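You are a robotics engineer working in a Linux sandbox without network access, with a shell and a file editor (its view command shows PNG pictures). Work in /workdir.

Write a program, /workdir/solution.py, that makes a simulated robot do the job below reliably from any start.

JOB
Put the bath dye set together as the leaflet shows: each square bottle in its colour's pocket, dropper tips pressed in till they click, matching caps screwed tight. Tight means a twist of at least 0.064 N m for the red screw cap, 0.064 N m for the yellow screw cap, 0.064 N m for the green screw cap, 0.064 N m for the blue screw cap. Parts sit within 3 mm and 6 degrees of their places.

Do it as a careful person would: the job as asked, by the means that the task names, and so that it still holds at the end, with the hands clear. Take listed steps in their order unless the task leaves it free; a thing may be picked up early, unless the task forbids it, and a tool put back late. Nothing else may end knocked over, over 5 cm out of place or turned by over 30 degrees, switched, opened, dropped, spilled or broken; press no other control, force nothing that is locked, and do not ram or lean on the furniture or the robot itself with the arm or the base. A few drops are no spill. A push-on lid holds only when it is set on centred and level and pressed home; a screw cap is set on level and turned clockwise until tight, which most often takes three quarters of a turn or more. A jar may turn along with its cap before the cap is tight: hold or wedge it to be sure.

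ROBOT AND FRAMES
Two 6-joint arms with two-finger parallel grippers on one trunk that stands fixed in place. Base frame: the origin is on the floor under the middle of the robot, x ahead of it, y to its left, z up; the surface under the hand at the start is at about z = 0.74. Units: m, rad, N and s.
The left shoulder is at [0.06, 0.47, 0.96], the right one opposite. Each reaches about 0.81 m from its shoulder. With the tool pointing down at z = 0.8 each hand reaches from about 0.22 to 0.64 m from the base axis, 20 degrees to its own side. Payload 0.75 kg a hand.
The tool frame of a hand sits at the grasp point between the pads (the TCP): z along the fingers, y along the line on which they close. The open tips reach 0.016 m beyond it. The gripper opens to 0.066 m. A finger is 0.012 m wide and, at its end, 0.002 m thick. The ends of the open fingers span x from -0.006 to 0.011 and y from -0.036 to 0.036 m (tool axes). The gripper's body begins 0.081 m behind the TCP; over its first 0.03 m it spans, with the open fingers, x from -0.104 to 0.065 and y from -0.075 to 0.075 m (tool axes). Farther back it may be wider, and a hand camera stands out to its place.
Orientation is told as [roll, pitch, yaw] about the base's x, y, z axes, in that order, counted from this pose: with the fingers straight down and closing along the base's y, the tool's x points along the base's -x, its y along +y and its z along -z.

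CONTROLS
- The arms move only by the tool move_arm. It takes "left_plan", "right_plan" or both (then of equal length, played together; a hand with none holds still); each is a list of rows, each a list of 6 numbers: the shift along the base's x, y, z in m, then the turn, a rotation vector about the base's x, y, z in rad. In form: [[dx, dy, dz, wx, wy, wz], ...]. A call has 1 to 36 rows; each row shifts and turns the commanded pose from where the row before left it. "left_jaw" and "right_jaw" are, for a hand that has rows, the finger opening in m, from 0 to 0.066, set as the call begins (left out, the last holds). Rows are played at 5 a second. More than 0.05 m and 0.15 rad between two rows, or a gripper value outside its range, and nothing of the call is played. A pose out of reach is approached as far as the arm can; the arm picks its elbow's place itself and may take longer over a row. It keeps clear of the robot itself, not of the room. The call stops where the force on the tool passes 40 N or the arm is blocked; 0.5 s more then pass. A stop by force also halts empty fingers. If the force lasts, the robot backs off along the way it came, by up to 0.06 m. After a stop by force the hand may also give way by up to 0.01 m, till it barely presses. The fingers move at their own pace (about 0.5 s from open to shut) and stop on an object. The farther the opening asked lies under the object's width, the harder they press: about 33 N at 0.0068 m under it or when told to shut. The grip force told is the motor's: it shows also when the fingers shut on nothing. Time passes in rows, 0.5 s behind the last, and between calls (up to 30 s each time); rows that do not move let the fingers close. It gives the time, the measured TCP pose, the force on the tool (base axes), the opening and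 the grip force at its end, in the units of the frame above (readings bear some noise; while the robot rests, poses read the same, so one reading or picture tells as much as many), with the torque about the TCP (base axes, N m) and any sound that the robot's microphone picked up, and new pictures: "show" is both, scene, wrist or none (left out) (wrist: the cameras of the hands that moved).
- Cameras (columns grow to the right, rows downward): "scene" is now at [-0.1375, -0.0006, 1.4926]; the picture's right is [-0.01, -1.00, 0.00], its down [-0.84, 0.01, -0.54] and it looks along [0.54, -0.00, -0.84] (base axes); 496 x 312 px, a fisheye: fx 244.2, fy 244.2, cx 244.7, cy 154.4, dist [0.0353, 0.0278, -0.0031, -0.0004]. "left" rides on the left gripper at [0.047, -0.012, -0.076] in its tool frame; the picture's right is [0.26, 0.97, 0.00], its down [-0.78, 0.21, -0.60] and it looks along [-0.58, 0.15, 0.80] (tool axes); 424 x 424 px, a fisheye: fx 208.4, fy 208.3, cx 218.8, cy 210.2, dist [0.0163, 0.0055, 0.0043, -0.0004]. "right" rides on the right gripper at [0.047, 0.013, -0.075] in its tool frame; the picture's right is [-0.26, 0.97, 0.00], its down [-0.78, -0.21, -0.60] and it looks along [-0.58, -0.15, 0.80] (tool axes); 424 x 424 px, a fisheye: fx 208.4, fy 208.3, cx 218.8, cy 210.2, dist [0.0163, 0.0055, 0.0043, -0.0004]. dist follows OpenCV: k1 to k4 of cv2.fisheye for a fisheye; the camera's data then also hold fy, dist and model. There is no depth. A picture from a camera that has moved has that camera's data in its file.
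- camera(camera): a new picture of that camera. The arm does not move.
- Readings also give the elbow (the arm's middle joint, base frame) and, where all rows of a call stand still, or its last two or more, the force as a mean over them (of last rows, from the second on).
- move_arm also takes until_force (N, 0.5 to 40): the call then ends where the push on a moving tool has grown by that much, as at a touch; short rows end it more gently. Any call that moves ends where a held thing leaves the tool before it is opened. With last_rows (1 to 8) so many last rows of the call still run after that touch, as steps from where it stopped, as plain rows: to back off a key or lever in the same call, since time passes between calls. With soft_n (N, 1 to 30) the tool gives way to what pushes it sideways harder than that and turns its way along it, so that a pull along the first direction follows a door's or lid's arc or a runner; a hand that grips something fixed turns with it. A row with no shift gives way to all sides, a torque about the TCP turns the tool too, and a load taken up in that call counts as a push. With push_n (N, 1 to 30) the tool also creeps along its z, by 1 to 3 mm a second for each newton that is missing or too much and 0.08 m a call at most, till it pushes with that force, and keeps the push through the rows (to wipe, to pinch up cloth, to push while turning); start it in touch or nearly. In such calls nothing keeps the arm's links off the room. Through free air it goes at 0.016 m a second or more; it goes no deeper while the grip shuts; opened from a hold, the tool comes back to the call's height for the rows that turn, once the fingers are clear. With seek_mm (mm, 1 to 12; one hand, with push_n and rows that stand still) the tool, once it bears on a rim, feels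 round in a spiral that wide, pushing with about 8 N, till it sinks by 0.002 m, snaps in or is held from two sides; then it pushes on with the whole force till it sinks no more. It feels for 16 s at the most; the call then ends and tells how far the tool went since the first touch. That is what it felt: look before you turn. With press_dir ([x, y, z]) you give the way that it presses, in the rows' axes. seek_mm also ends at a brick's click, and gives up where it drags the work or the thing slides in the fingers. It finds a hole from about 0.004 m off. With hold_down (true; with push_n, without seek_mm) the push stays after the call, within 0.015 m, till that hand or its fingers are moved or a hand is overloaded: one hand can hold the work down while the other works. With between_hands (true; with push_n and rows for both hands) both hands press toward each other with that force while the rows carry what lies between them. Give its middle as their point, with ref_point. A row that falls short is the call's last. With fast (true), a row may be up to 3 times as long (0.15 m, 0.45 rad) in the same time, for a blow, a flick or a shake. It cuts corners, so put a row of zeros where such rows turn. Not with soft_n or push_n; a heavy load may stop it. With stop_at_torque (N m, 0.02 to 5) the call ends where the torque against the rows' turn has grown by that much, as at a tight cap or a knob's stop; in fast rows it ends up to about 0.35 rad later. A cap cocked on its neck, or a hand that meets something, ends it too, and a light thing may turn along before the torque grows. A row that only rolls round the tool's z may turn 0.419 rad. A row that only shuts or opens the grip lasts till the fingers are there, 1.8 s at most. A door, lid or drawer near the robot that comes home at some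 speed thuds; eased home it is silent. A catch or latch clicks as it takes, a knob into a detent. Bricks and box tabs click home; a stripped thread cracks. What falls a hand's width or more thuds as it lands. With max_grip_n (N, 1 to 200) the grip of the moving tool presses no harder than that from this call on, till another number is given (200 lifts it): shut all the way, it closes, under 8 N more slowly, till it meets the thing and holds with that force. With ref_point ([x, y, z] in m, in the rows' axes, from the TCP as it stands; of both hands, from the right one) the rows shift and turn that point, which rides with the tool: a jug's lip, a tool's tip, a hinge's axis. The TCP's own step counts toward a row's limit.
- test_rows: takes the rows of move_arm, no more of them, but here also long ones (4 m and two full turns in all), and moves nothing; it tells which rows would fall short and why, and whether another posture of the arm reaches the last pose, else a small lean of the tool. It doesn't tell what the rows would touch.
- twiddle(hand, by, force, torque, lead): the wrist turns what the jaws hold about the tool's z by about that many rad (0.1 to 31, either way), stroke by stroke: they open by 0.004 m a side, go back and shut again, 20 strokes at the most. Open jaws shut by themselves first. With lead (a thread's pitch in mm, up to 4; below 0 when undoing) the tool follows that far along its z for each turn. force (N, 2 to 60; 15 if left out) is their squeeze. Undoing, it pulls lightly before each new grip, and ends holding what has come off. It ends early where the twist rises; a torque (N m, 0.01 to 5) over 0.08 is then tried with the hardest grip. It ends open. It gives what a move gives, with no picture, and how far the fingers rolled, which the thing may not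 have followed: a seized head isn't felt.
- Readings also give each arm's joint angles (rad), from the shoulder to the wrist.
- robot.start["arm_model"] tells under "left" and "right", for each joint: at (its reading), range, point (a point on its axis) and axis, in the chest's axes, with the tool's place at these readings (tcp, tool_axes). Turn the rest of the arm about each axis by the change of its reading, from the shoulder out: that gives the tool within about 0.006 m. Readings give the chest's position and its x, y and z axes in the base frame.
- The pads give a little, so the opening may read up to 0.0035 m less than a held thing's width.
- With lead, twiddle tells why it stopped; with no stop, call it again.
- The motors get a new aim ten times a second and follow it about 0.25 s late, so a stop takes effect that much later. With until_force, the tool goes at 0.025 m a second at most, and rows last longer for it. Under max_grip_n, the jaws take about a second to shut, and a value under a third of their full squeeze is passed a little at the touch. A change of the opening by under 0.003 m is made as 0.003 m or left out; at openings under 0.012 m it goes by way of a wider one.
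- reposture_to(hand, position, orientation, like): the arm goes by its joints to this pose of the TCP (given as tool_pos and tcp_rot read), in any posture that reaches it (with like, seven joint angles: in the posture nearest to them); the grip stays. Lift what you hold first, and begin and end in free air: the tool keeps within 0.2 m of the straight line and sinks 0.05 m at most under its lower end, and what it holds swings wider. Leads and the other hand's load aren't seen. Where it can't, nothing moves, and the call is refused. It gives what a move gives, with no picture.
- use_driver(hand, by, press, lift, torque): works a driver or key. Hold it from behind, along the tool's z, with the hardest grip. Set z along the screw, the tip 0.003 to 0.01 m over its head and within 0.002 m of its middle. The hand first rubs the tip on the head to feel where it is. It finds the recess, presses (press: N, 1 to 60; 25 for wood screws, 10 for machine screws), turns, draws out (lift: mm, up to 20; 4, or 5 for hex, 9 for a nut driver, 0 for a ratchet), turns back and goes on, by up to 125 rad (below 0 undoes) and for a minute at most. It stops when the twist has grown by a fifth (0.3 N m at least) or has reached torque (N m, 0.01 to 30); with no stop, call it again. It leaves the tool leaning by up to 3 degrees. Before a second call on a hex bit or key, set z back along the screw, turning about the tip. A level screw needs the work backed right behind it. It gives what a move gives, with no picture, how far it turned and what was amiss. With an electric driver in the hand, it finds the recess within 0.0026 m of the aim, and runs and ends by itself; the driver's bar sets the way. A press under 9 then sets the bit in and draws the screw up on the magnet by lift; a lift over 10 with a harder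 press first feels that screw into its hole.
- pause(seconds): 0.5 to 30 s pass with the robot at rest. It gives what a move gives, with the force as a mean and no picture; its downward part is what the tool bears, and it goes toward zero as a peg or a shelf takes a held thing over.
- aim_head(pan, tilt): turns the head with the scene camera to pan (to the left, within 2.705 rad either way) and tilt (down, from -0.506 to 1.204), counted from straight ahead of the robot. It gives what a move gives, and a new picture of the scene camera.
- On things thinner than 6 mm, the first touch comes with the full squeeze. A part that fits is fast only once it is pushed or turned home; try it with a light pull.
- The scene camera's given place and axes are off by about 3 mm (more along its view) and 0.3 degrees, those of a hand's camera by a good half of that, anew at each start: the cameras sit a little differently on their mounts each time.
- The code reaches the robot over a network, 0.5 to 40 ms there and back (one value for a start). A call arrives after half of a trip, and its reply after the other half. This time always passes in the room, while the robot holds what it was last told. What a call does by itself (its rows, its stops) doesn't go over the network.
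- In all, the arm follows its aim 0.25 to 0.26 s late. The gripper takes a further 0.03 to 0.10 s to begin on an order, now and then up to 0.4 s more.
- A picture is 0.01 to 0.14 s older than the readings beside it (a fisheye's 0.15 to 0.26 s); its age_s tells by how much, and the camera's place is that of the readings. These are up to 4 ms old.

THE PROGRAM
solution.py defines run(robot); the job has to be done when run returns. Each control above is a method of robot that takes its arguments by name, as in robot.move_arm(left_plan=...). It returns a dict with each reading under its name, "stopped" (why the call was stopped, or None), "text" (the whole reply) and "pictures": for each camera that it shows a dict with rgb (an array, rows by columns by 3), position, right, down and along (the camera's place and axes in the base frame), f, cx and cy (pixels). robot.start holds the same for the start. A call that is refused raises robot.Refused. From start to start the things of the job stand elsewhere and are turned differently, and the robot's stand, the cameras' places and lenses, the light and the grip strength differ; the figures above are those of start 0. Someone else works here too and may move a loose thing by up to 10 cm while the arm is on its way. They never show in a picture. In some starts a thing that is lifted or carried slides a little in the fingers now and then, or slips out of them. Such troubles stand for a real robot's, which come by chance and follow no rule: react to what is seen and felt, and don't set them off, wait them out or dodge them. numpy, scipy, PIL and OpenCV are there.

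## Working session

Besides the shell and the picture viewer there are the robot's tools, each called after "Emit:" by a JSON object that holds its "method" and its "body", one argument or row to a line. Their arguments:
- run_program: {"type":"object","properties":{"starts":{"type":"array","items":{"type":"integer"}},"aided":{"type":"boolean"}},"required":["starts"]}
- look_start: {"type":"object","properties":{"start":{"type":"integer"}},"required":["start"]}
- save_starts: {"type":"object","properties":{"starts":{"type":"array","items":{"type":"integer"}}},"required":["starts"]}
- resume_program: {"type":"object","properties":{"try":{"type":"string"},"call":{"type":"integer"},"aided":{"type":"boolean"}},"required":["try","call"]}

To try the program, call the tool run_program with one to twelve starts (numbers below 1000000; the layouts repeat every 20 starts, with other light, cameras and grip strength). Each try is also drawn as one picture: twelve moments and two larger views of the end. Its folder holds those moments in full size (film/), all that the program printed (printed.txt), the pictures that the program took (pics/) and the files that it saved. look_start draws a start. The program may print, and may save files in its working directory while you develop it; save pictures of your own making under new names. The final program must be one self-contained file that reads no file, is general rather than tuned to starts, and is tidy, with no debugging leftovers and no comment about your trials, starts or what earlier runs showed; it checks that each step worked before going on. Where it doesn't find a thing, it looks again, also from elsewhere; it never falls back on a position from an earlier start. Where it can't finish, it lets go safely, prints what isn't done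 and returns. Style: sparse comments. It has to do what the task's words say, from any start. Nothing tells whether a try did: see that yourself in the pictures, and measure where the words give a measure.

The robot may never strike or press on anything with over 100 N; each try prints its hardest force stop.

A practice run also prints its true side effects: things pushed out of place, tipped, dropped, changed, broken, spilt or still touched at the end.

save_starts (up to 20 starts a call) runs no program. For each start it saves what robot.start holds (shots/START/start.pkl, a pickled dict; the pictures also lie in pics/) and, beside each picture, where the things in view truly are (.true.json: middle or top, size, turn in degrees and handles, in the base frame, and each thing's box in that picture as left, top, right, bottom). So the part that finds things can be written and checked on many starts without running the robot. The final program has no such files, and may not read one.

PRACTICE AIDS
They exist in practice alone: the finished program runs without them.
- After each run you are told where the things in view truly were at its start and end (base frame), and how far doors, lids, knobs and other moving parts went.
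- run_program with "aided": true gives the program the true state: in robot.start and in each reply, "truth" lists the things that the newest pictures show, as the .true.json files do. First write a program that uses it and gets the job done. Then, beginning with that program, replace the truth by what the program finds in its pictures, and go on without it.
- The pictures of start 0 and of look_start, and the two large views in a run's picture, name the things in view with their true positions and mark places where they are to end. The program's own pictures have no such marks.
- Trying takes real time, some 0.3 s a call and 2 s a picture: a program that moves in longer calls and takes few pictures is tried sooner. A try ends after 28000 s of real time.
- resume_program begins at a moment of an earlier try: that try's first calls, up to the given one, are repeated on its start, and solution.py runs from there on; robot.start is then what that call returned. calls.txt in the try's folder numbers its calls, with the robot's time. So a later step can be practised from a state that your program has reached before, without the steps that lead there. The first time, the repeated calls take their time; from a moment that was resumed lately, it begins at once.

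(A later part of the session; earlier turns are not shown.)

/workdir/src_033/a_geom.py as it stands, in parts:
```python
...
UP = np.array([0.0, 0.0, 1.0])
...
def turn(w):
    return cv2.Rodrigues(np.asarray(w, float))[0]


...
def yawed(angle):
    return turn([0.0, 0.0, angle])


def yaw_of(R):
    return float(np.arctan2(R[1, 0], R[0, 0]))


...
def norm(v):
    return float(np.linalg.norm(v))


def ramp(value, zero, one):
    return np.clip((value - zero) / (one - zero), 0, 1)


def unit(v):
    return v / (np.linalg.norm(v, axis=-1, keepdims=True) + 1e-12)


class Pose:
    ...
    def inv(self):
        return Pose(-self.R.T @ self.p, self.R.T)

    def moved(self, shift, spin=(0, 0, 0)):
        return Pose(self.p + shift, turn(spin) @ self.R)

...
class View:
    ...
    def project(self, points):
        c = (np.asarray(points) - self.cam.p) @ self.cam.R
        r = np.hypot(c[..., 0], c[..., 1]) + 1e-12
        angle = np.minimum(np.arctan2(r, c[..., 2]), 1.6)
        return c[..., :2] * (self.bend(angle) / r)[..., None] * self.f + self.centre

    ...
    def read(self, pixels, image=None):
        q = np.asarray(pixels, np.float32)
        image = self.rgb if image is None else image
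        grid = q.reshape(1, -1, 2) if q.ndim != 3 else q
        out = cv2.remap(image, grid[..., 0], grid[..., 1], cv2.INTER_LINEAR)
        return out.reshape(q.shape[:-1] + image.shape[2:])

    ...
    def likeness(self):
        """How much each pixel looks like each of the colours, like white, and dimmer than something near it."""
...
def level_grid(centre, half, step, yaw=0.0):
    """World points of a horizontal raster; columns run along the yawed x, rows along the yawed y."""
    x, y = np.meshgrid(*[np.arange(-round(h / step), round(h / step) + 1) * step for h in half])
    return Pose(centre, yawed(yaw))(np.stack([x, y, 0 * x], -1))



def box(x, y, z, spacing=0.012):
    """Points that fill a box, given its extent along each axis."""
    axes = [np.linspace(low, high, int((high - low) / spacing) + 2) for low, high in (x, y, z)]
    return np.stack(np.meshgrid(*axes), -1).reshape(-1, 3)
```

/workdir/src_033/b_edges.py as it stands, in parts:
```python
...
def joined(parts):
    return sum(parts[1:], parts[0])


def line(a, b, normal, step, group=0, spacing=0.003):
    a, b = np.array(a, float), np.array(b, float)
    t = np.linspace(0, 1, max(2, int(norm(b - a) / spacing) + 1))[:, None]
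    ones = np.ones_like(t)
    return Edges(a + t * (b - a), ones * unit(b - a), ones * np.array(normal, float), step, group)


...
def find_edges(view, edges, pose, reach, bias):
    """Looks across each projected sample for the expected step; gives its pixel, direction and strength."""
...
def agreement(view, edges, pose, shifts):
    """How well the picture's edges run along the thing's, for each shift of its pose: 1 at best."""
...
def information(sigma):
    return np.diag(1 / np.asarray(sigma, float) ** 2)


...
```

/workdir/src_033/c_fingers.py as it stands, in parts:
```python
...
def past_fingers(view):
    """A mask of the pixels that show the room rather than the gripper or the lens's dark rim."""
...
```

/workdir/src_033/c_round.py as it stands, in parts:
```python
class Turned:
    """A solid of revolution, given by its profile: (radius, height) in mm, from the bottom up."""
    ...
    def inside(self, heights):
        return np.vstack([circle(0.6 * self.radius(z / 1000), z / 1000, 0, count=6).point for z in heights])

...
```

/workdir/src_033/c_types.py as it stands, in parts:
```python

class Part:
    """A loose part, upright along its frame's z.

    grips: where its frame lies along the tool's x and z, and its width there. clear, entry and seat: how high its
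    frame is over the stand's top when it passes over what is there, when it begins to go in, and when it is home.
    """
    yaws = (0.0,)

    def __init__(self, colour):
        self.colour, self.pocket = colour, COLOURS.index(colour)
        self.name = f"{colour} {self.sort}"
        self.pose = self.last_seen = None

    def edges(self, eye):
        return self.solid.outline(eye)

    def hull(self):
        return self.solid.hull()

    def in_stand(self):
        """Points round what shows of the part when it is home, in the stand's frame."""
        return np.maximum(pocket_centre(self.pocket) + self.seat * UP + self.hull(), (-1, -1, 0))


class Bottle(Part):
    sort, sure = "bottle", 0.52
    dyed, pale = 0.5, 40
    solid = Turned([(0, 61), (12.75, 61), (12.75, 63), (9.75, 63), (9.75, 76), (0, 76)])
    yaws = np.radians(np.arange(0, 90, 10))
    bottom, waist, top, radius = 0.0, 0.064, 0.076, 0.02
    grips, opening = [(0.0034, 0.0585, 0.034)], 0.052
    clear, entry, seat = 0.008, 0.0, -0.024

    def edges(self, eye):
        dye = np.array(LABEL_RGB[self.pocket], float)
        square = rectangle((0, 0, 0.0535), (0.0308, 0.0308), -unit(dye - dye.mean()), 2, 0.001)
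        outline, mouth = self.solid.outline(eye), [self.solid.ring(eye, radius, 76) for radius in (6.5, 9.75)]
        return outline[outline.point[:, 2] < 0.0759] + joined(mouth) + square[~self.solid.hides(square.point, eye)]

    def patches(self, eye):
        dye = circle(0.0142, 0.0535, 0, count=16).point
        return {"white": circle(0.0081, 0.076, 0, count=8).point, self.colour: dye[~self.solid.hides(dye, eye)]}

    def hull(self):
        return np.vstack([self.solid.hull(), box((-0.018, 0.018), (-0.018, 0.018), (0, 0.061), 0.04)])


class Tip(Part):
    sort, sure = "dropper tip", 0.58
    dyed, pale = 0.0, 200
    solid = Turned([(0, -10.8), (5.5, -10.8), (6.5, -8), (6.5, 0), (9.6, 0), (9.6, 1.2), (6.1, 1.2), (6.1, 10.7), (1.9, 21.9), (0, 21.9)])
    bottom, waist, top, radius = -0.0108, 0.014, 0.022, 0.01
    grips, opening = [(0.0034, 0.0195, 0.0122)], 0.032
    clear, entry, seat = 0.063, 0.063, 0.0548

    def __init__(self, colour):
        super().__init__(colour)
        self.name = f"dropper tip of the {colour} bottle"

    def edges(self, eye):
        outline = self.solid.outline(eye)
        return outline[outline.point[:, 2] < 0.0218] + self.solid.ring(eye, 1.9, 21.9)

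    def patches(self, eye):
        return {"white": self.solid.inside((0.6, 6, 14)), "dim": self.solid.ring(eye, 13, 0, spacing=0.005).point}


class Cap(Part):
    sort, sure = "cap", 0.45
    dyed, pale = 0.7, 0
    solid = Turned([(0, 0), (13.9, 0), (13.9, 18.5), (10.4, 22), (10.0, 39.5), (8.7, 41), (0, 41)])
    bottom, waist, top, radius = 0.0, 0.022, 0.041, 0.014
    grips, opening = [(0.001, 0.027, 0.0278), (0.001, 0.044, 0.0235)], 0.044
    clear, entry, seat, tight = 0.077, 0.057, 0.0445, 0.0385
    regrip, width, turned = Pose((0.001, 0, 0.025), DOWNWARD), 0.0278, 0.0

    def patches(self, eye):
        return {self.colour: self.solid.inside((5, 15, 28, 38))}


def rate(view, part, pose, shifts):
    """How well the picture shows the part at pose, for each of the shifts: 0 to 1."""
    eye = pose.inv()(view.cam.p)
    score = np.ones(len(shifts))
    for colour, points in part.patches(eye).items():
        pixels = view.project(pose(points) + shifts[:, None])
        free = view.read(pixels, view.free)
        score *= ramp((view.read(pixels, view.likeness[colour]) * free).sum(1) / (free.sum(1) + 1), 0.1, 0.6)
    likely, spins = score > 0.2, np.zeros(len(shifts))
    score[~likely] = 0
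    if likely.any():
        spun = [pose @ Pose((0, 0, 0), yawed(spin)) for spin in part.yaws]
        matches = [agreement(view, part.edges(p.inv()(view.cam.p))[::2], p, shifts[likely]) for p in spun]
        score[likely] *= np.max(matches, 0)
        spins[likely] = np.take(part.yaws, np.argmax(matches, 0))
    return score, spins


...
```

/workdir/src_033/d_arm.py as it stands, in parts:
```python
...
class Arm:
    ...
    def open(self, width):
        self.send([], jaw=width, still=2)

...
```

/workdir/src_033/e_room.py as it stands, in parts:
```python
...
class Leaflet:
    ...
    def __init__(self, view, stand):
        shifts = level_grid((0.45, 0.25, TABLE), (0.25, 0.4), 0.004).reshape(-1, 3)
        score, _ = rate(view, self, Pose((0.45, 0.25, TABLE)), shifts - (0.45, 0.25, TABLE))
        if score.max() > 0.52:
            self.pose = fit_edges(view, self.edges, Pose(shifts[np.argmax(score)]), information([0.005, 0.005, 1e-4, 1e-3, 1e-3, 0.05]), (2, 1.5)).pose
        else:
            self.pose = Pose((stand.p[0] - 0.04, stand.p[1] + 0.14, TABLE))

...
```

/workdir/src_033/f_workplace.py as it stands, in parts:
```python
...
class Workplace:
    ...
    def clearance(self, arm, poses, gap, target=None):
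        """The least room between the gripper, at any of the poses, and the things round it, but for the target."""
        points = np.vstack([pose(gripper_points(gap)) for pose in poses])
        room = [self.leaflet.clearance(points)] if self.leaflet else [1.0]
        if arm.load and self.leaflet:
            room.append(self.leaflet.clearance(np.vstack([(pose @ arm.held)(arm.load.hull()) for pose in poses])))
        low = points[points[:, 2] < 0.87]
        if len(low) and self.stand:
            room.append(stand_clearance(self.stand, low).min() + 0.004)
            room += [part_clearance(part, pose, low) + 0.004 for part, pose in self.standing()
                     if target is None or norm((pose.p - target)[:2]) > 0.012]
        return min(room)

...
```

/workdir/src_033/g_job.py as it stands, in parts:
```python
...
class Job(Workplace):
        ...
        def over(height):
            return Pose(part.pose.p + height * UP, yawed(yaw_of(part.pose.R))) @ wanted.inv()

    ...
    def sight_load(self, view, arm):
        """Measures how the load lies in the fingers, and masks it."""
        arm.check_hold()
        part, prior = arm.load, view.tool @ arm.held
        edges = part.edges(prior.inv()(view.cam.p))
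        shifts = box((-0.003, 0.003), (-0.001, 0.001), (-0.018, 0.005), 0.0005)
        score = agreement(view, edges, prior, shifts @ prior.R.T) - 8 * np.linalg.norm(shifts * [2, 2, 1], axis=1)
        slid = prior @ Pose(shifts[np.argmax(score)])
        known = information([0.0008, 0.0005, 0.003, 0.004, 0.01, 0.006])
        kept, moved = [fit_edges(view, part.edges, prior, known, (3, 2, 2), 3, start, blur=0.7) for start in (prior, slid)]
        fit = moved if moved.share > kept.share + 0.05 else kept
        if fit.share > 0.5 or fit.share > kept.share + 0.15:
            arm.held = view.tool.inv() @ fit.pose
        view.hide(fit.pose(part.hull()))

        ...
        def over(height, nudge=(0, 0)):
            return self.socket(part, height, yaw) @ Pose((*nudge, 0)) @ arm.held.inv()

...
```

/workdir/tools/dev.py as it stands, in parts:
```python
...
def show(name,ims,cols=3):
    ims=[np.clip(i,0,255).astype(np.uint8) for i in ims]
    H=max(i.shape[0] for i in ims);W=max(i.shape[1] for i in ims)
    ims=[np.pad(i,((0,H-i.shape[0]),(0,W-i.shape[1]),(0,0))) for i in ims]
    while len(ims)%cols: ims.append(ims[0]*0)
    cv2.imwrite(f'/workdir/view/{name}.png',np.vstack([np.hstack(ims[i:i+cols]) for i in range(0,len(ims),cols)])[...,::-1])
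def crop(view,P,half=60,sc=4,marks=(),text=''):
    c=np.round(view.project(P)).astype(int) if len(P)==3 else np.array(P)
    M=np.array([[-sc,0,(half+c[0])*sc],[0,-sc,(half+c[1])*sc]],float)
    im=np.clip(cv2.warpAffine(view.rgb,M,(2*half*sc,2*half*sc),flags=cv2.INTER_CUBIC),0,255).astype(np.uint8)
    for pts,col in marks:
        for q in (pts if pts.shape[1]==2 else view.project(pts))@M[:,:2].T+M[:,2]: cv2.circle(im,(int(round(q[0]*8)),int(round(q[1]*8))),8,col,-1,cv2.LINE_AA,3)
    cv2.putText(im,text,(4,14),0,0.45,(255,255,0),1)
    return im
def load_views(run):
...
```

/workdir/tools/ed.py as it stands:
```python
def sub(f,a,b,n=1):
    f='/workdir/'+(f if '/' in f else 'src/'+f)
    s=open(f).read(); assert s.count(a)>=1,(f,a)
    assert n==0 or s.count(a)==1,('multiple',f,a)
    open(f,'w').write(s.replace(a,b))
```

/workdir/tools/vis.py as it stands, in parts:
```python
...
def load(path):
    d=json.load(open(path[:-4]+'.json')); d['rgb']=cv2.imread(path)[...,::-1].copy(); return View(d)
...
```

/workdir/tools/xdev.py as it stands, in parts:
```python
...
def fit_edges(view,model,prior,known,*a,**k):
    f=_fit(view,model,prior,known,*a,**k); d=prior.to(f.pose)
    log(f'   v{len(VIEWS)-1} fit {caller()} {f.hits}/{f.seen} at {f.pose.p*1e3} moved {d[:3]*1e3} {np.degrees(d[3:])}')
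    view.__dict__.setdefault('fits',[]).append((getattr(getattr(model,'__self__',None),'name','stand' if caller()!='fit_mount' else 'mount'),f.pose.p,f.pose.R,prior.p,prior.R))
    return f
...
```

View /workdir/view/f.png

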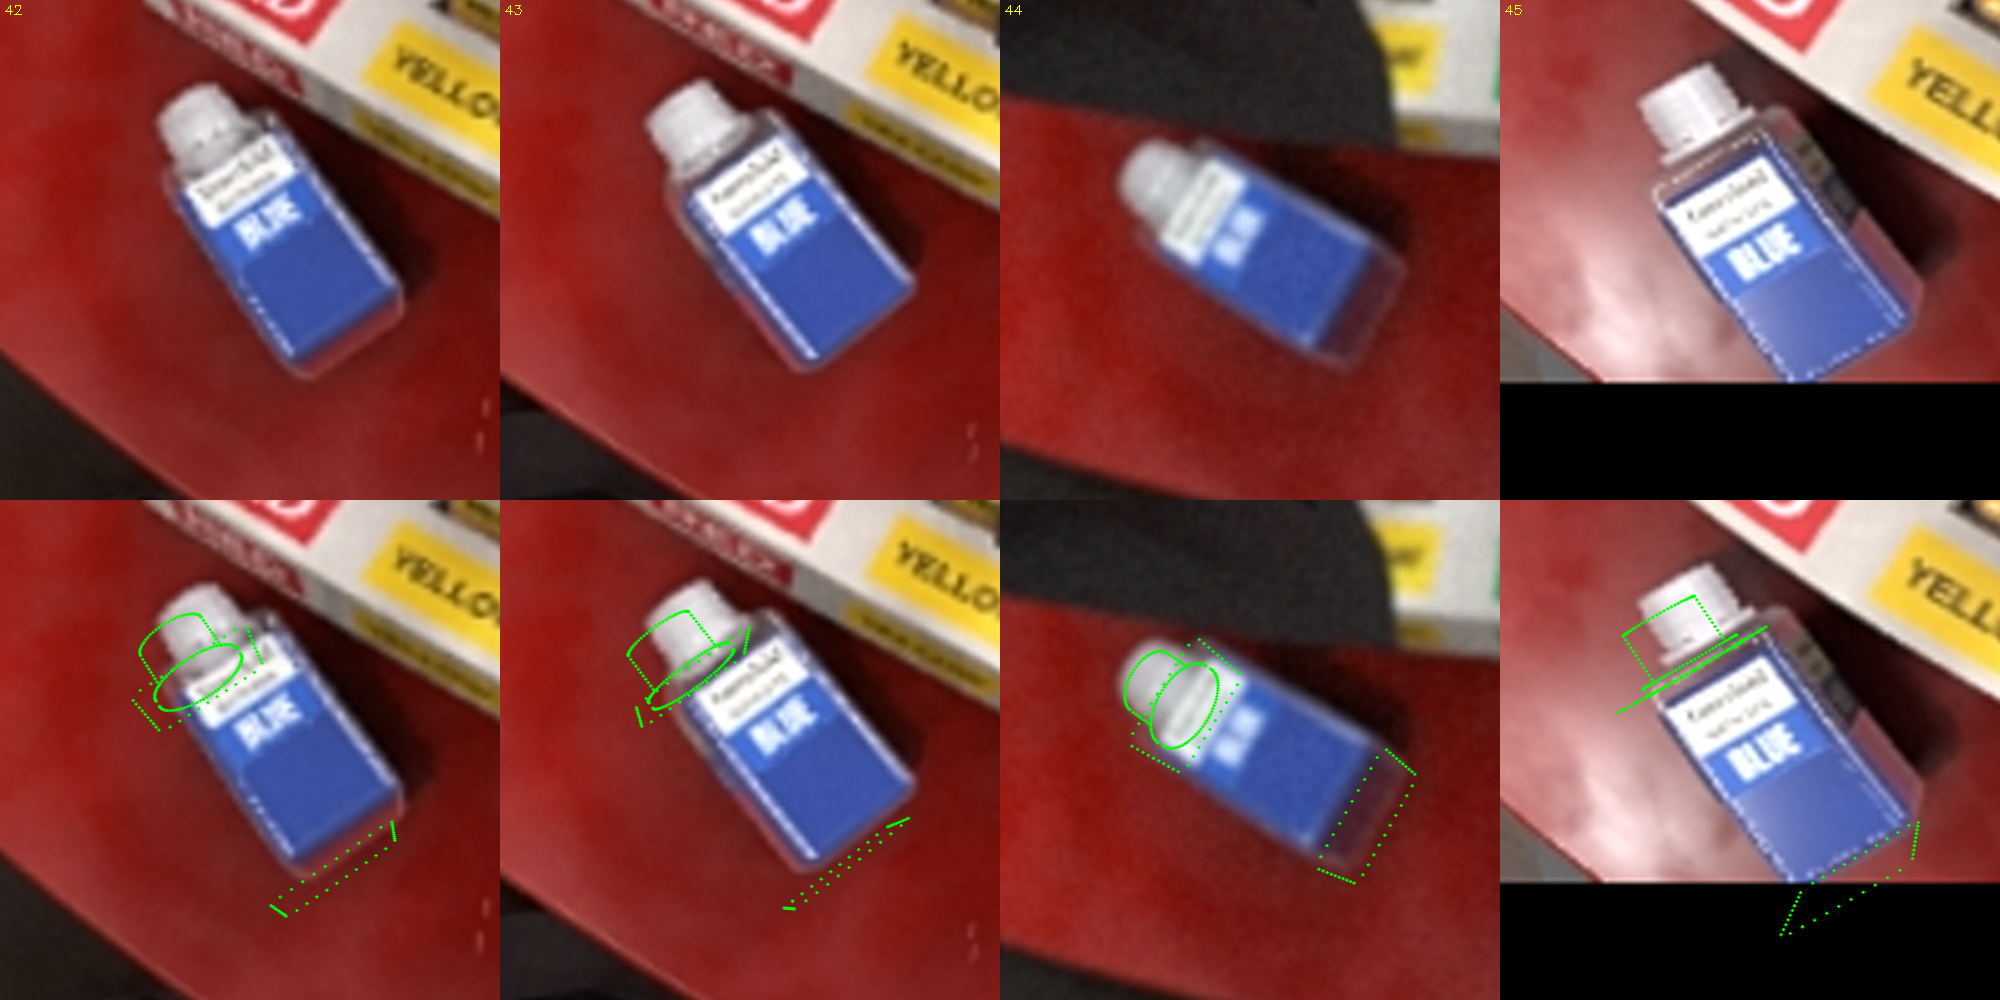

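```bash
cd /workdir && cp -r src src_034 && cat > /tmp/e.py <<'E'
exec(open('tools/ed.py').read())
sub('a_geom.py','''    return float(np.arctan2(R[1, 0], R[0, 0]))''','''    return float(np.arctan2(-R[0, 1], R[1, 1]))


def tilt_of(R):
    return float(np.arccos(np.clip(R[2, 2], -1, 1)))''')
sub('c_types.py','''    frame is over the stand's top when it passes over what is there, when it begins to go in, and when it is home.
    """
    yaws = (0.0,)
''','''    frame is over the stand's top when it passes over what is there, when it begins to go in, and when it is home.
    rests: the tilts at which it lies when it has fallen over. side_grip: the point to take it by then, and its width there.
    """
    yaws = (0.0,)
''')
sub('c_types.py','''    def hull(self):
        return self.solid.hull()

    def in_stand''','''    def side_edges(self, eye):
        return self.edges(eye)

    def side_patches(self, eye):
        return self.patches(eye)

    @cached_property
    def hull(self):
        return self.solid.hull()

    @property
    def tilt(self):
        return min((0.0, *self.rests), key=lambda tilt: abs(tilt - tilt_of(self.pose.R)))

    def resting(self, spot, yaw=0.0, tilt=0.0):
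        """Its pose when it rests with its middle over the spot, its top tilted toward yaw."""
        R = yawed(yaw) @ turn([0, tilt, 0])
        middle, lowest = R[:, 2] * (self.bottom + self.top) / 2, (self.hull @ R[2]).min() + 0.001 * np.sin(tilt)
        return Pose(spot - np.r_[middle[:2], lowest], R)

    @property
    def spot(self):
        return self.pose.p - self.resting(np.zeros(3), yaw_of(self.pose.R), self.tilt).p

    def in_stand''')
sub('c_types.py','self.seat * UP + self.hull()','self.seat * UP + self.hull')
sub('c_types.py','''    def hull(self):
        return np.vstack([self.solid.hull(), box''','''    def side_edges(self, eye):
        outline = self.solid.outline(eye)
        face = [((-0.0154, y, 0.004), (-0.0154, y, 0.051), (0, y, 0)) for y in (-0.0154, 0.0154)]
        face += [((-0.0154, -0.013, z), (-0.0154, 0.013, z), (0, 0, z - 0.03)) for z in (0.0016, 0.0535)]
        return outline[outline.point[:, 2] > 0.066] + joined([line(a, b, unit(np.array(normal)), 0, 2, 0.002) for a, b, normal in face])

    def side_patches(self, eye):
        return {"white": self.solid.inside((70, 74)), self.colour: box((-0.0154, -0.0154), (-0.01, 0.01), (0.007, 0.026), 0.015)}

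    @cached_property
    def hull(self):
        return np.vstack([self.solid.hull(), box''')
sub('c_types.py','''    clear, entry, seat = 0.008, 0.0, -0.024
''','''    clear, entry, seat = 0.008, 0.0, -0.024
    rests, side_grip = (1.57,), ((0, 0, 0.046), 0.034)
''')
sub('c_types.py','''    clear, entry, seat = 0.063, 0.063, 0.0548
''','''    clear, entry, seat = 0.063, 0.063, 0.0548
    rests, side_grip = (1.2, 1.89), ((-0.002, 0, 0.0113), 0.0122)
''')
sub('c_types.py','''    regrip, width, turned''','''    rests, side_grip = (1.66,), ((0, 0, 0.015), 0.0278)
    regrip, width, turned''')
s=open('src/c_types.py').read()
s=s[:s.index('def rate(')]+'''def rate(view, thing, pose, shifts):
    """How well the picture shows the thing at pose, for each of the shifts: 0 to 1."""
    eye, score = pose.inv()(view.cam.p), np.ones(len(shifts))
    patches, edges = (thing.side_patches, thing.side_edges) if tilt_of(pose.R) > 1 else (thing.patches, thing.edges)
    for colour, points in patches(eye).items():
        likely = score > 0
        pixels = view.project(pose(points) + shifts[likely, None])
        free = view.read(pixels, view.free)
        score[likely] *= ramp((view.read(pixels, view.likeness[colour]) * free).sum(1) / (free.sum(1) + 1), 0.1, 0.6)
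        score[score <= 0.2] = 0
        if not score.any():
            return score
    score[score > 0] *= agreement(view, edges(eye)[::2], pose, shifts[score > 0])
    return score


def scan(view, part, centre, half, tilt=0.0):
    """The places on the level about centre where the part seems to rest at that tilt: (score, pose), best first."""
    found, tile = [], min(half, 0.02)
    for middle in level_grid(centre, (half - tile, half - tile), 2 * tile).reshape(-1, 3):
        sight = middle + (part.top - part.bottom) * np.cos(tilt) * UP - view.cam.p
        if sight @ view.cam.R[:, 2] < 0.4 * norm(sight) or -sight[2] < 0.5 * norm(sight):
            continue
        shifts = level_grid((0, 0, 0), (tile, tile), (2.0 if tilt else 1.3) * norm(sight) / view.f[0]).reshape(-1, 3)
        for yaw in HEADINGS if tilt else part.yaws:
            pose = part.resting(middle, yaw, tilt)
            score = rate(view, part, pose, shifts)
            if score.max() > 0.3:
                found.append((float(score.max()), pose.moved(shifts[np.argmax(score)])))
    kept = []
    for score, pose in sorted(found, key=lambda item: -item[0]):
        if all(norm(pose.p - other.p) > 0.025 for _, other in kept):
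            kept.append((score, pose))
    return kept
'''
s=s.replace('\n\nclass Part:','\n\nHEADINGS = np.radians(np.arange(-180, 180, 7.5))\n\n\nclass Part:')
open('src/c_types.py','w').write(s)
sub('e_room.py','score, _ = rate(','score = rate(')
sub('e_room.py','''    yaws = (0.0,)
''','')
sub('g_job.py','score, _ = rate(','score = rate(')
sub('g_job.py','part.hull()','part.hull')
sub('f_workplace.py','arm.load.hull()','arm.load.hull')
E
python3 /tmp/e.py && cat > tools/k64.py <<'E'
exec(open('/workdir/tools/dev.py').read())
ims=[]
for run,part,idx,c in (('033_start115',Bottle('blue'),(42,43,44,45),(0.29,0.02,0.744)),('033_start112',Tip('red'),(39,40,41,42,43,44,45,46),(0.31,0.0,0.744))):
    V,_=load_views(run)
    for i in idx:
        v=V[i]; v.free=past_fingers(v); best=None
        for tilt in (0,*part.rests):
            t=time.time(); f=scan(v,part,np.array(c),0.18,tilt)
            print(i,tilt,'%.1fs'%(time.time()-t),[(round(s,2),np.round(p.p[:2]*1e3).tolist(),round(np.degrees(yaw_of(p.R)))) for s,p in f[:4]])
            if tilt and f and (not best or f[0][0]>best[0]): best=f[0]
        if best:
            P=best[1]; ims.append(crop(v,P((0,0,part.top/2)),half=50,sc=4,marks=[(P(part.side_edges(P.inv()(v.cam.p)).point),(0,255,0))],text='%d %.2f'%(i,best[0])))
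show('f',ims,4)
E
python3 tools/k64.py
```

```text
42 0 1.7s [(0.4, [307.0, 51.0], 60), (0.3, [347.0, -81.0], 0)]
42 1.57 4.8s [(0.84, [294.0, 19.0], 68), (0.46, [361.0, -62.0], -90), (0.42, [361.0, -118.0], 90)]
43 0 1.4s [(0.46, [304.0, 56.0], 60)]
43 1.57 4.4s [(0.91, [296.0, 22.0], 68), (0.53, [360.0, -59.0], -90), (0.49, [360.0, -122.0], 90), (0.34, [345.0, -82.0], -7)]
44 0 1.4s [(0.5, [300.0, 53.0], 70)]
44 1.57 4.2s [(0.86, [290.0, 19.0], 68), (0.52, [353.0, -53.0], -90), (0.41, [353.0, -126.0], 90), (0.33, [339.0, -104.0], 15)]
45 0 1.1s [(0.38, [319.0, 60.0], 70)]
45 1.57 3.7s [(0.82, [297.0, 22.0], 68), (0.53, [338.0, -80.0], -7), (0.41, [363.0, -117.0], 98)]
39 0 0.5s [(0.48, [298.0, 2.0], 0), (0.31, [329.0, -88.0], 0)]
39 1.2 13.7s [(0.51, [357.0, 56.0], 7), (0.46, [359.0, -20.0], 0), (0.45, [354.0, 137.0], 0), (0.43, [459.0, 56.0], -112)]
39 1.89 12.4s [(0.63, [295.0, 5.0], 165), (0.42, [371.0, 172.0], 90), (0.41, [375.0, -77.0], -7), (0.39, [355.0, -61.0], -75)]
40 0 0.4s [(0.39, [325.0, -91.0], 0), (0.31, [291.0, 3.0], 0)]
40 1.2 11.7s [(0.48, [436.0, 71.0], 0), (0.43, [291.0, 5.0], 172), (0.41, [326.0, -95.0], 90), (0.4, [386.0, -7.0], 158)]
40 1.89 11.9s [(0.57, [458.0, 79.0], 38), (0.53, [292.0, 3.0], 158), (0.49, [432.0, 68.0], 30), (0.47, [327.0, -95.0], -105)]
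41 0 0.4s [(0.43, [296.0, 4.0], 0), (0.42, [371.0, -77.0], 0), (0.37, [368.0, 40.0], 0), (0.36, [448.0, 122.0], 0)]
41 1.2 12.8s [(0.7, [453.0, 125.0], -158), (0.58, [294.0, 6.0], 165), (0.48, [456.0, 44.0], -135), (0.48, [395.0, -58.0], 112)]
41 1.89 12.3s [(0.62, [457.0, 126.0], 53), (0.54, [295.0, 4.0], 165), (0.5, [374.0, -76.0], -15), (0.48, [455.0, 42.0], 15)]
42 0 0.4s [(0.41, [294.0, 4.0], 0), (0.36, [443.0, 168.0], 0), (0.3, [417.0, 5.0], 0)]
42 1.2 11.9s [(0.53, [358.0, -10.0], 0), (0.51, [292.0, 5.0], 158), (0.5, [357.0, 55.0], 0), (0.5, [353.0, 179.0], 0)]
42 1.89 11.5s [(0.5, [293.0, 4.0], 165), (0.46, [431.0, -5.0], 98), (0.45, [135.0, 134.0], 90), (0.44, [349.0, 166.0], 82)]
43 0 0.4s [(0.66, [426.0, -131.0], 0), (0.45, [371.0, -70.0], 0), (0.43, [294.0, 0.0], 0), (0.41, [369.0, -22.0], 0)]
43 1.2 11.0s [(0.62, [355.0, 58.0], 0), (0.56, [357.0, -6.0], 7), (0.54, [291.0, 4.0], 172), (0.51, [354.0, 128.0], 7)]
43 1.89 10.7s [(0.61, [428.0, -133.0], -23), (0.56, [293.0, 4.0], 165), (0.47, [368.0, 175.0], 68), (0.47, [440.0, -66.0], -23)]
44 0 0.4s [(0.71, [425.0, -130.0], 0), (0.54, [367.0, -33.0], 0), (0.51, [359.0, 151.0], 0), (0.46, [303.0, 8.0], 0)]
44 1.2 11.7s [(0.49, [427.0, -144.0], 120), (0.44, [302.0, 9.0], 142), (0.44, [411.0, -83.0], 82), (0.42, [360.0, 170.0], -90)]
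44 1.89 11.8s [(0.51, [425.0, -139.0], -68), (0.48, [296.0, 9.0], 158), (0.45, [362.0, 145.0], 112), (0.44, [438.0, 147.0], -172)]
45 0 0.4s [(0.63, [423.0, -133.0], 0), (0.49, [411.0, 55.0], 0), (0.48, [433.0, -69.0], 0), (0.47, [363.0, 39.0], 0)]
45 1.2 11.5s [(0.51, [409.0, 152.0], -135), (0.44, [361.0, 43.0], -75), (0.43, [440.0, -68.0], -172), (0.41, [424.0, -133.0], 135)]
45 1.89 10.9s [(0.56, [407.0, 150.0], 45), (0.49, [424.0, -134.0], -53), (0.47, [302.0, -2.0], 158), (0.44, [412.0, 57.0], 15)]
46 0 0.3s [(0.43, [363.0, 177.0], 0), (0.37, [369.0, 21.0], 0), (0.34, [399.0, -71.0], 0), (0.31, [296.0, 13.0], 0)]
46 1.2 8.8s [(0.57, [293.0, 5.0], 135), (0.57, [460.0, 128.0], 120), (0.49, [356.0, 43.0], 0), (0.48, [355.0, 99.0], 7)]
46 1.89 8.6s [(0.53, [407.0, -75.0], -68), (0.51, [461.0, 128.0], -60), (0.46, [366.0, 178.0], 7), (0.44, [395.0, -1.0], -75)]
```

View /workdir/view/f.png

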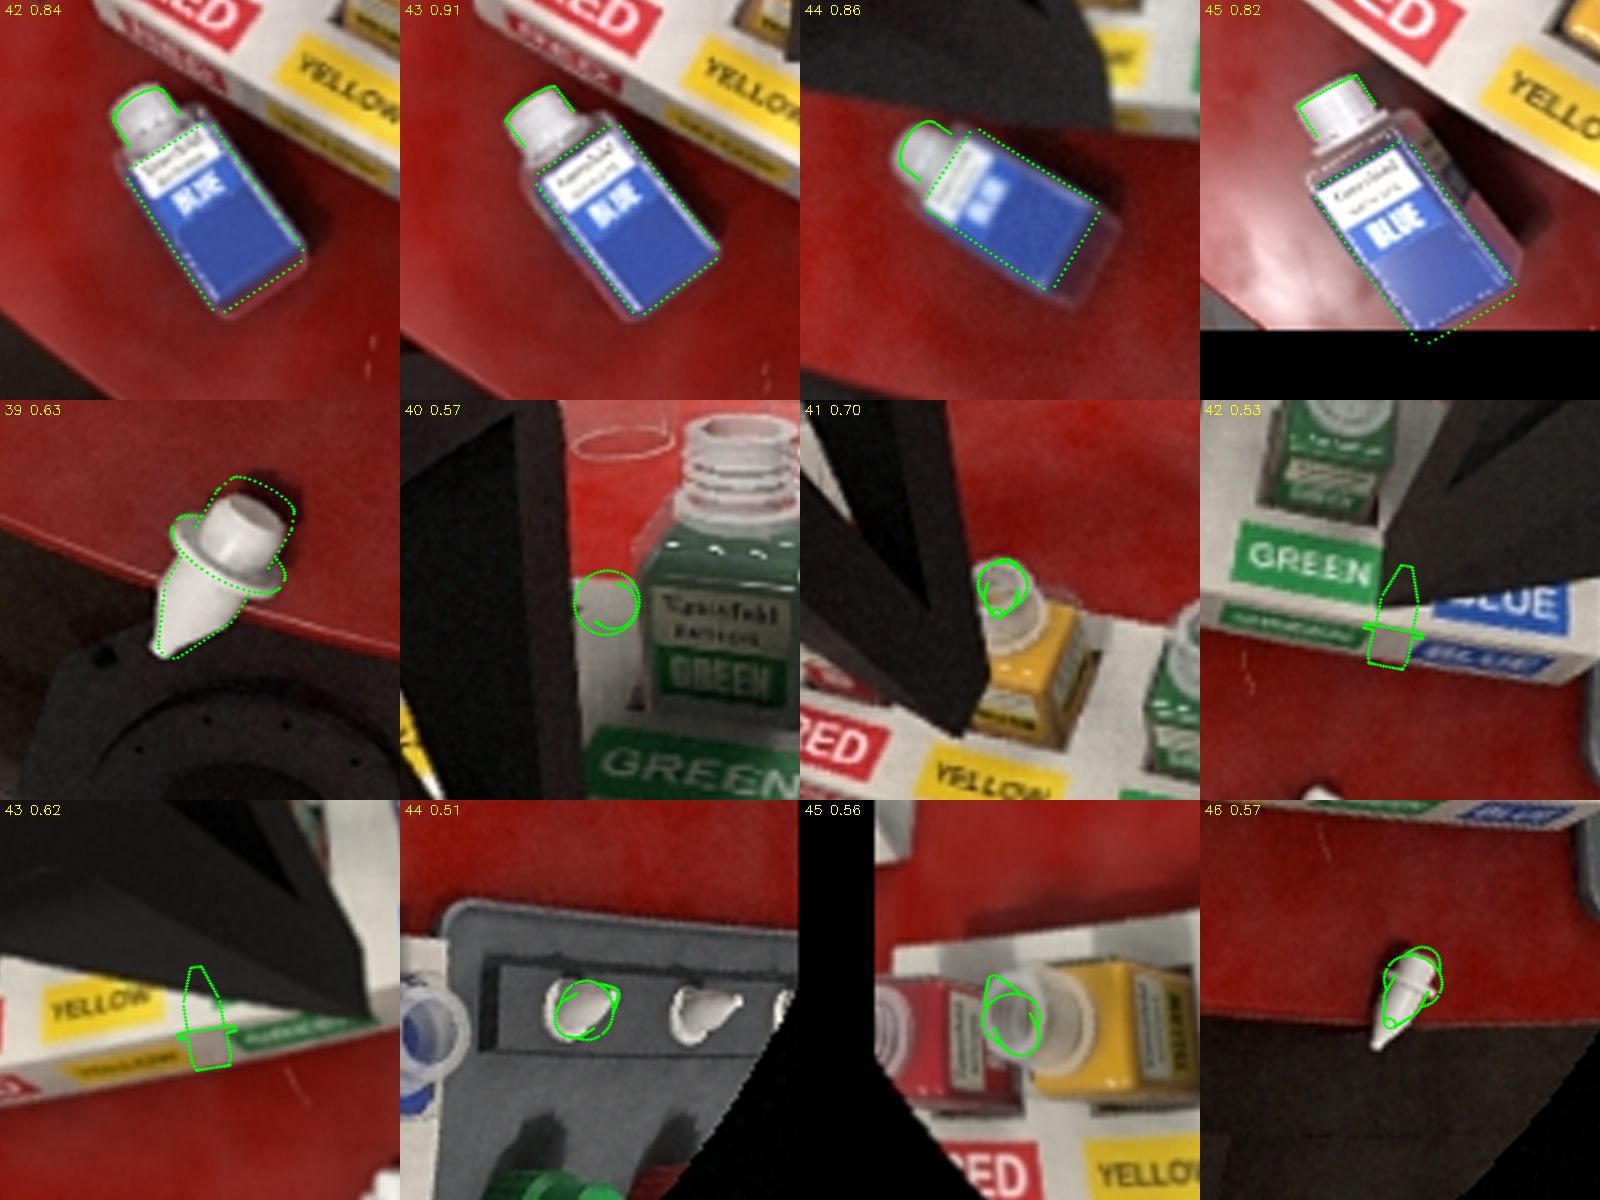

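```bash
cd /workdir && cat > tools/k65.py <<'E'
exec(open('/workdir/tools/dev.py').read())
ims=[]
V,_=load_views('033_start112'); part=Tip('red')
print([t for t in V[39].truth if 'dropper' in t['name']])
for i in (39,40,41,42):
    v=V[i]; v.free=past_fingers(v)
    f=scan(v,part,np.array([0.29,0.004,0.741]),0.012,1.89); P=f[0][1]
    fit=fit_edges(v,part.edges,P,information([0.005]*3+[0.2,0.2,0.01]),(6,4,3,2,2),floor=3); P=fit.pose
    print(f[0][0],f[0][1].p,P.p*1e3,np.degrees(tilt_of(P.R)),np.degrees(yaw_of(P.R)),fit.hits,fit.seen, rate(v,part,P,np.zeros((1,3))))
    h=45 if i<41 else 25
    ims.append(crop(v,P((0,0,0.005)),half=h,sc=450//h,marks=[(P(part.side_edges(P.inv()(v.cam.p)).point),(0,255,0))],text='%d'%(i)))
show('f',ims,2)
E
python3 tools/k65.py
```

```text
[{'name': 'dropper tip', 'centre': [0.42, -0.186, 0.764], 'size': [0.02, 0.02, 0.032], 'yaw': -90.0, 'tilt': 0, 'foot_top_z': [0.748, 0.779]}, {'name': 'dropper tip', 'centre': [0.419, -0.242, 0.764], 'size': [0.02, 0.02, 0.032], 'yaw': -90.0, 'tilt': 0, 'foot_top_z': [0.748, 0.779]}, {'name': 'dropper tip', 'centre': [0.285, 0.006, 0.748], 'size': [0.02, 0.02, 0.032], 'yaw': 70.0, 'tilt': 108, 'foot_top_z': [0.733, 0.763]}]
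0.6502518188707931 [0.29 0.01 0.75] [294.89   5.09 752.7 ] 110.74339660975122 161.81225961579858 83 122 [0.66]
0.4539767534947555 [0.29 0.01 0.75] [293.33   4.47 753.1 ] 112.29409663777625 161.3334351340023 84 126 [0.68]
0.5644610038149528 [0.3  0.01 0.75] [295.25   4.39 751.56] 109.66254407127805 161.4965497010478 81 125 [0.6]
0.43941017840473584 [0.3  0.01 0.75] [294.45   4.27 751.05] 110.33593808791404 162.30455882821428 95 129 [0.58]
```

View /workdir/view/f.png

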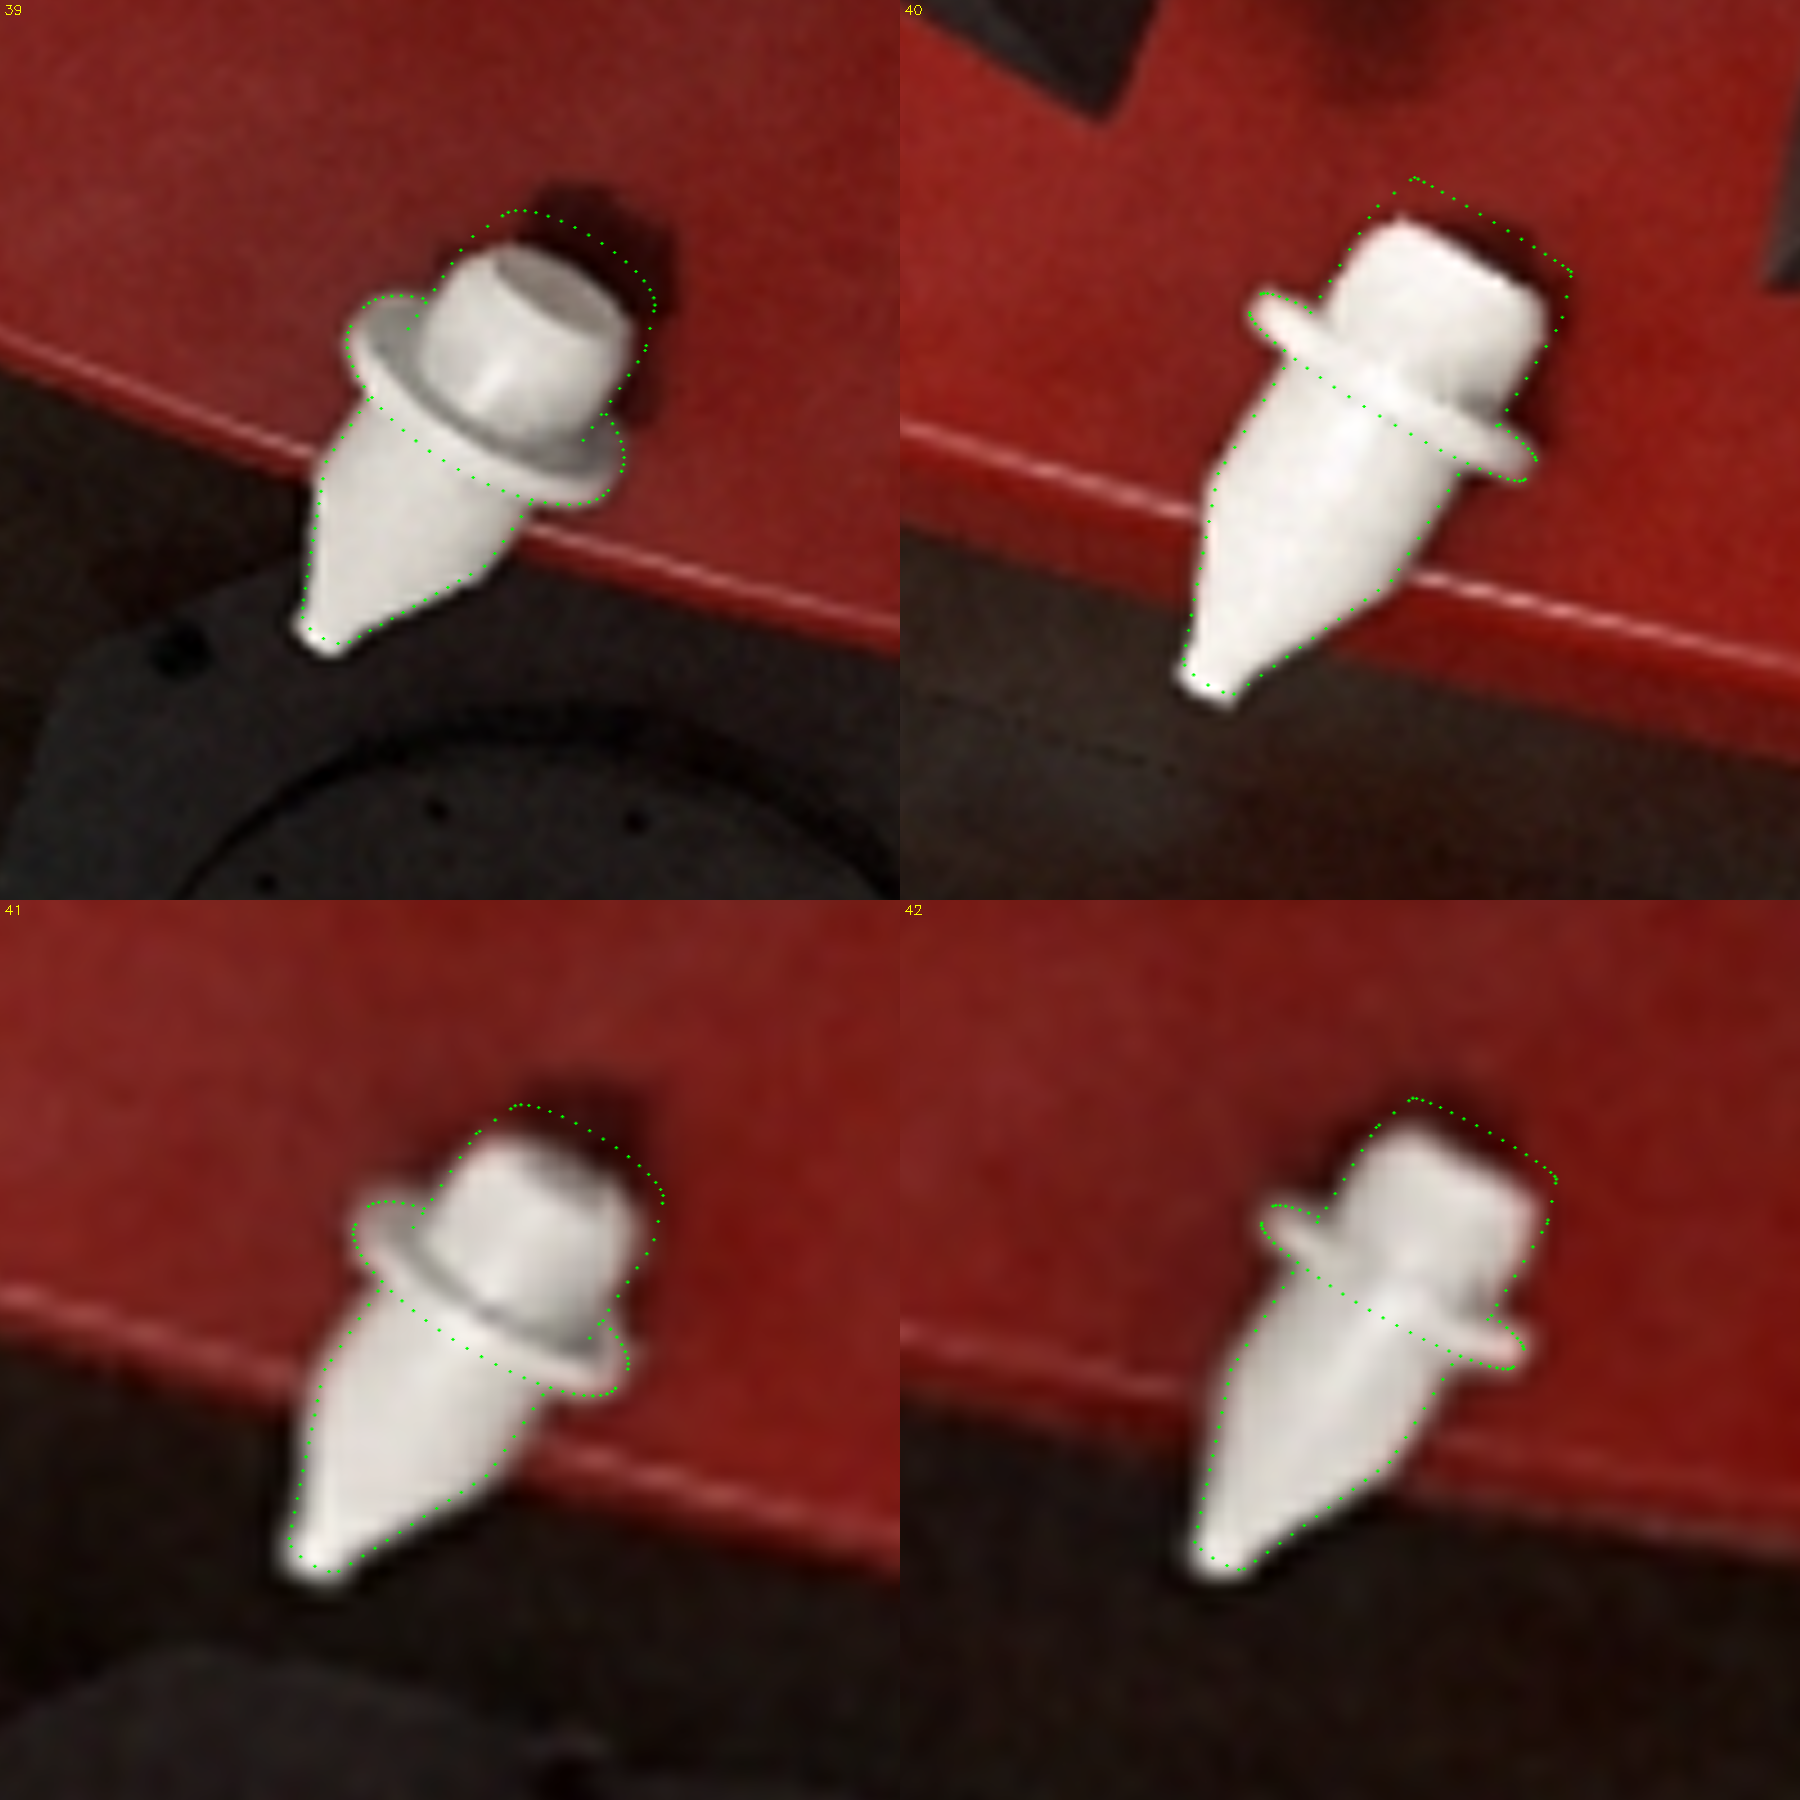

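```bash
cd /workdir && cat > tools/k66.py <<'E'
exec(open('/workdir/tools/dev.py').read())
from scipy.optimize import minimize
V,_=load_views('033_start112'); part=Tip('red')
def prof(x):
    pb,rb,pc,rp,rf,ft,rbod,zb,rt,zt=x
    return [(0,pb),(rb,pb),(rp,pc),(rp,0),(rf,0),(rf,ft),(rbod,ft),(rbod,zb),(rt,zt),(0,zt)]
x=np.array([-8.5,5.0,-6,6.4,9.6,1.5,6.1,10.9,1.8,22.9])
P={}
for i in (39,40,41,42,43):
    v=V[i]; v.free=past_fingers(v); P[i]=Pose((0.2945,0.0045,0.7515),yawed(np.radians(161.5))@turn([0,np.radians(108),0]))
for it in range(4):
    S=Turned(prof(x))
    for i in P:
        f=fit_edges(V[i],S.outline,P[i],information([0.005]*3+[0.2,0.02,0.01]),(4,3,2,2),floor=3); P[i]=f.pose
        print(i,f.hits,f.seen,f.pose.p*1e3,np.degrees(tilt_of(f.pose.R)))
    # residual per profile zone
    R=[]
    for i in (39,40):
        v=V[i]; e=S.outline(P[i].inv()(v.cam.p)); found,across,st,seen=find_edges(v,e,P[i],3,np.zeros(4))
        d=((found-v.project(P[i](e.point)))*across).sum(1)*norm(P[i].p-v.cam.p)/v.f[0]*1e3
        for p,n,dd,s in zip(e.point,e.normal,d,st):
            if s>10: R.append((round(np.hypot(*p[:2])*1e3,1),round(p[2]*1e3,1),round(unit(n)[2],1),round(dd,2)))
    if it==3:
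        import collections
        G=collections.defaultdict(list)
        for r,z,n,d in R: G[(round(z),round(r))].append(d)
        for k in sorted(G): print(k,len(G[k]),np.round(np.median(G[k]),2))
ims=[crop(V[i],P[i]((0,0,0.005)),half=45,sc=10,marks=[(P[i](S.outline(P[i].inv()(V[i].cam.p)).point),(0,255,0))]) for i in (39,40)]
show('f',ims,2)
E
python3 tools/k66.py | tail -42
```

```text
41 102 119 [295.51   4.56 749.15] 108.4929530815752
42 113 123 [294.88   3.77 748.88] 108.47937288706267
43 101 121 [293.4    4.   749.13] 108.4249155917407
39 104 119 [294.79   5.31 750.82] 109.02864409291477
40 106 123 [294.42   4.7  749.94] 108.59809578893723
41 100 119 [295.56   4.59 748.49] 108.68642895171132
42 115 123 [294.98   3.63 748.26] 108.6408541444026
43 100 121 [293.48   4.11 748.71] 108.58204164152691
39 106 119 [294.79   5.3  750.89] 109.19664200097837
40 108 123 [294.4    4.69 750.02] 108.7407904918065
41 102 119 [295.57   4.6  748.13] 108.84917093350168
42 115 123 [295.03   3.55 747.87] 108.76801551952155
43 101 121 [293.53   4.17 748.42] 108.72251345330758
(-8, 5) 34 -0.01
(-7, 6) 4 0.02
(-6, 6) 11 -0.17
(-4, 6) 8 -0.24
(-2, 6) 8 -0.3
(0, 6) 4 -0.62
(0, 10) 31 0.23
(2, 6) 1 0.58
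(2, 10) 47 0.03
(3, 6) 2 0.3
(4, 6) 2 0.29
(6, 6) 4 0.36
(7, 6) 4 0.27
(8, 6) 4 0.34
(9, 6) 4 0.34
(10, 6) 4 0.31
(11, 6) 2 0.3
(12, 6) 4 0.5
(13, 5) 4 0.41
(14, 5) 3 0.26
(15, 5) 4 0.16
(16, 4) 4 0.08
(17, 4) 4 0.02
(18, 4) 4 -0.1
(19, 3) 4 -0.21
(20, 3) 3 -0.37
(21, 2) 4 -0.34
(22, 2) 4 -0.17
(23, 2) 10 0.06
```

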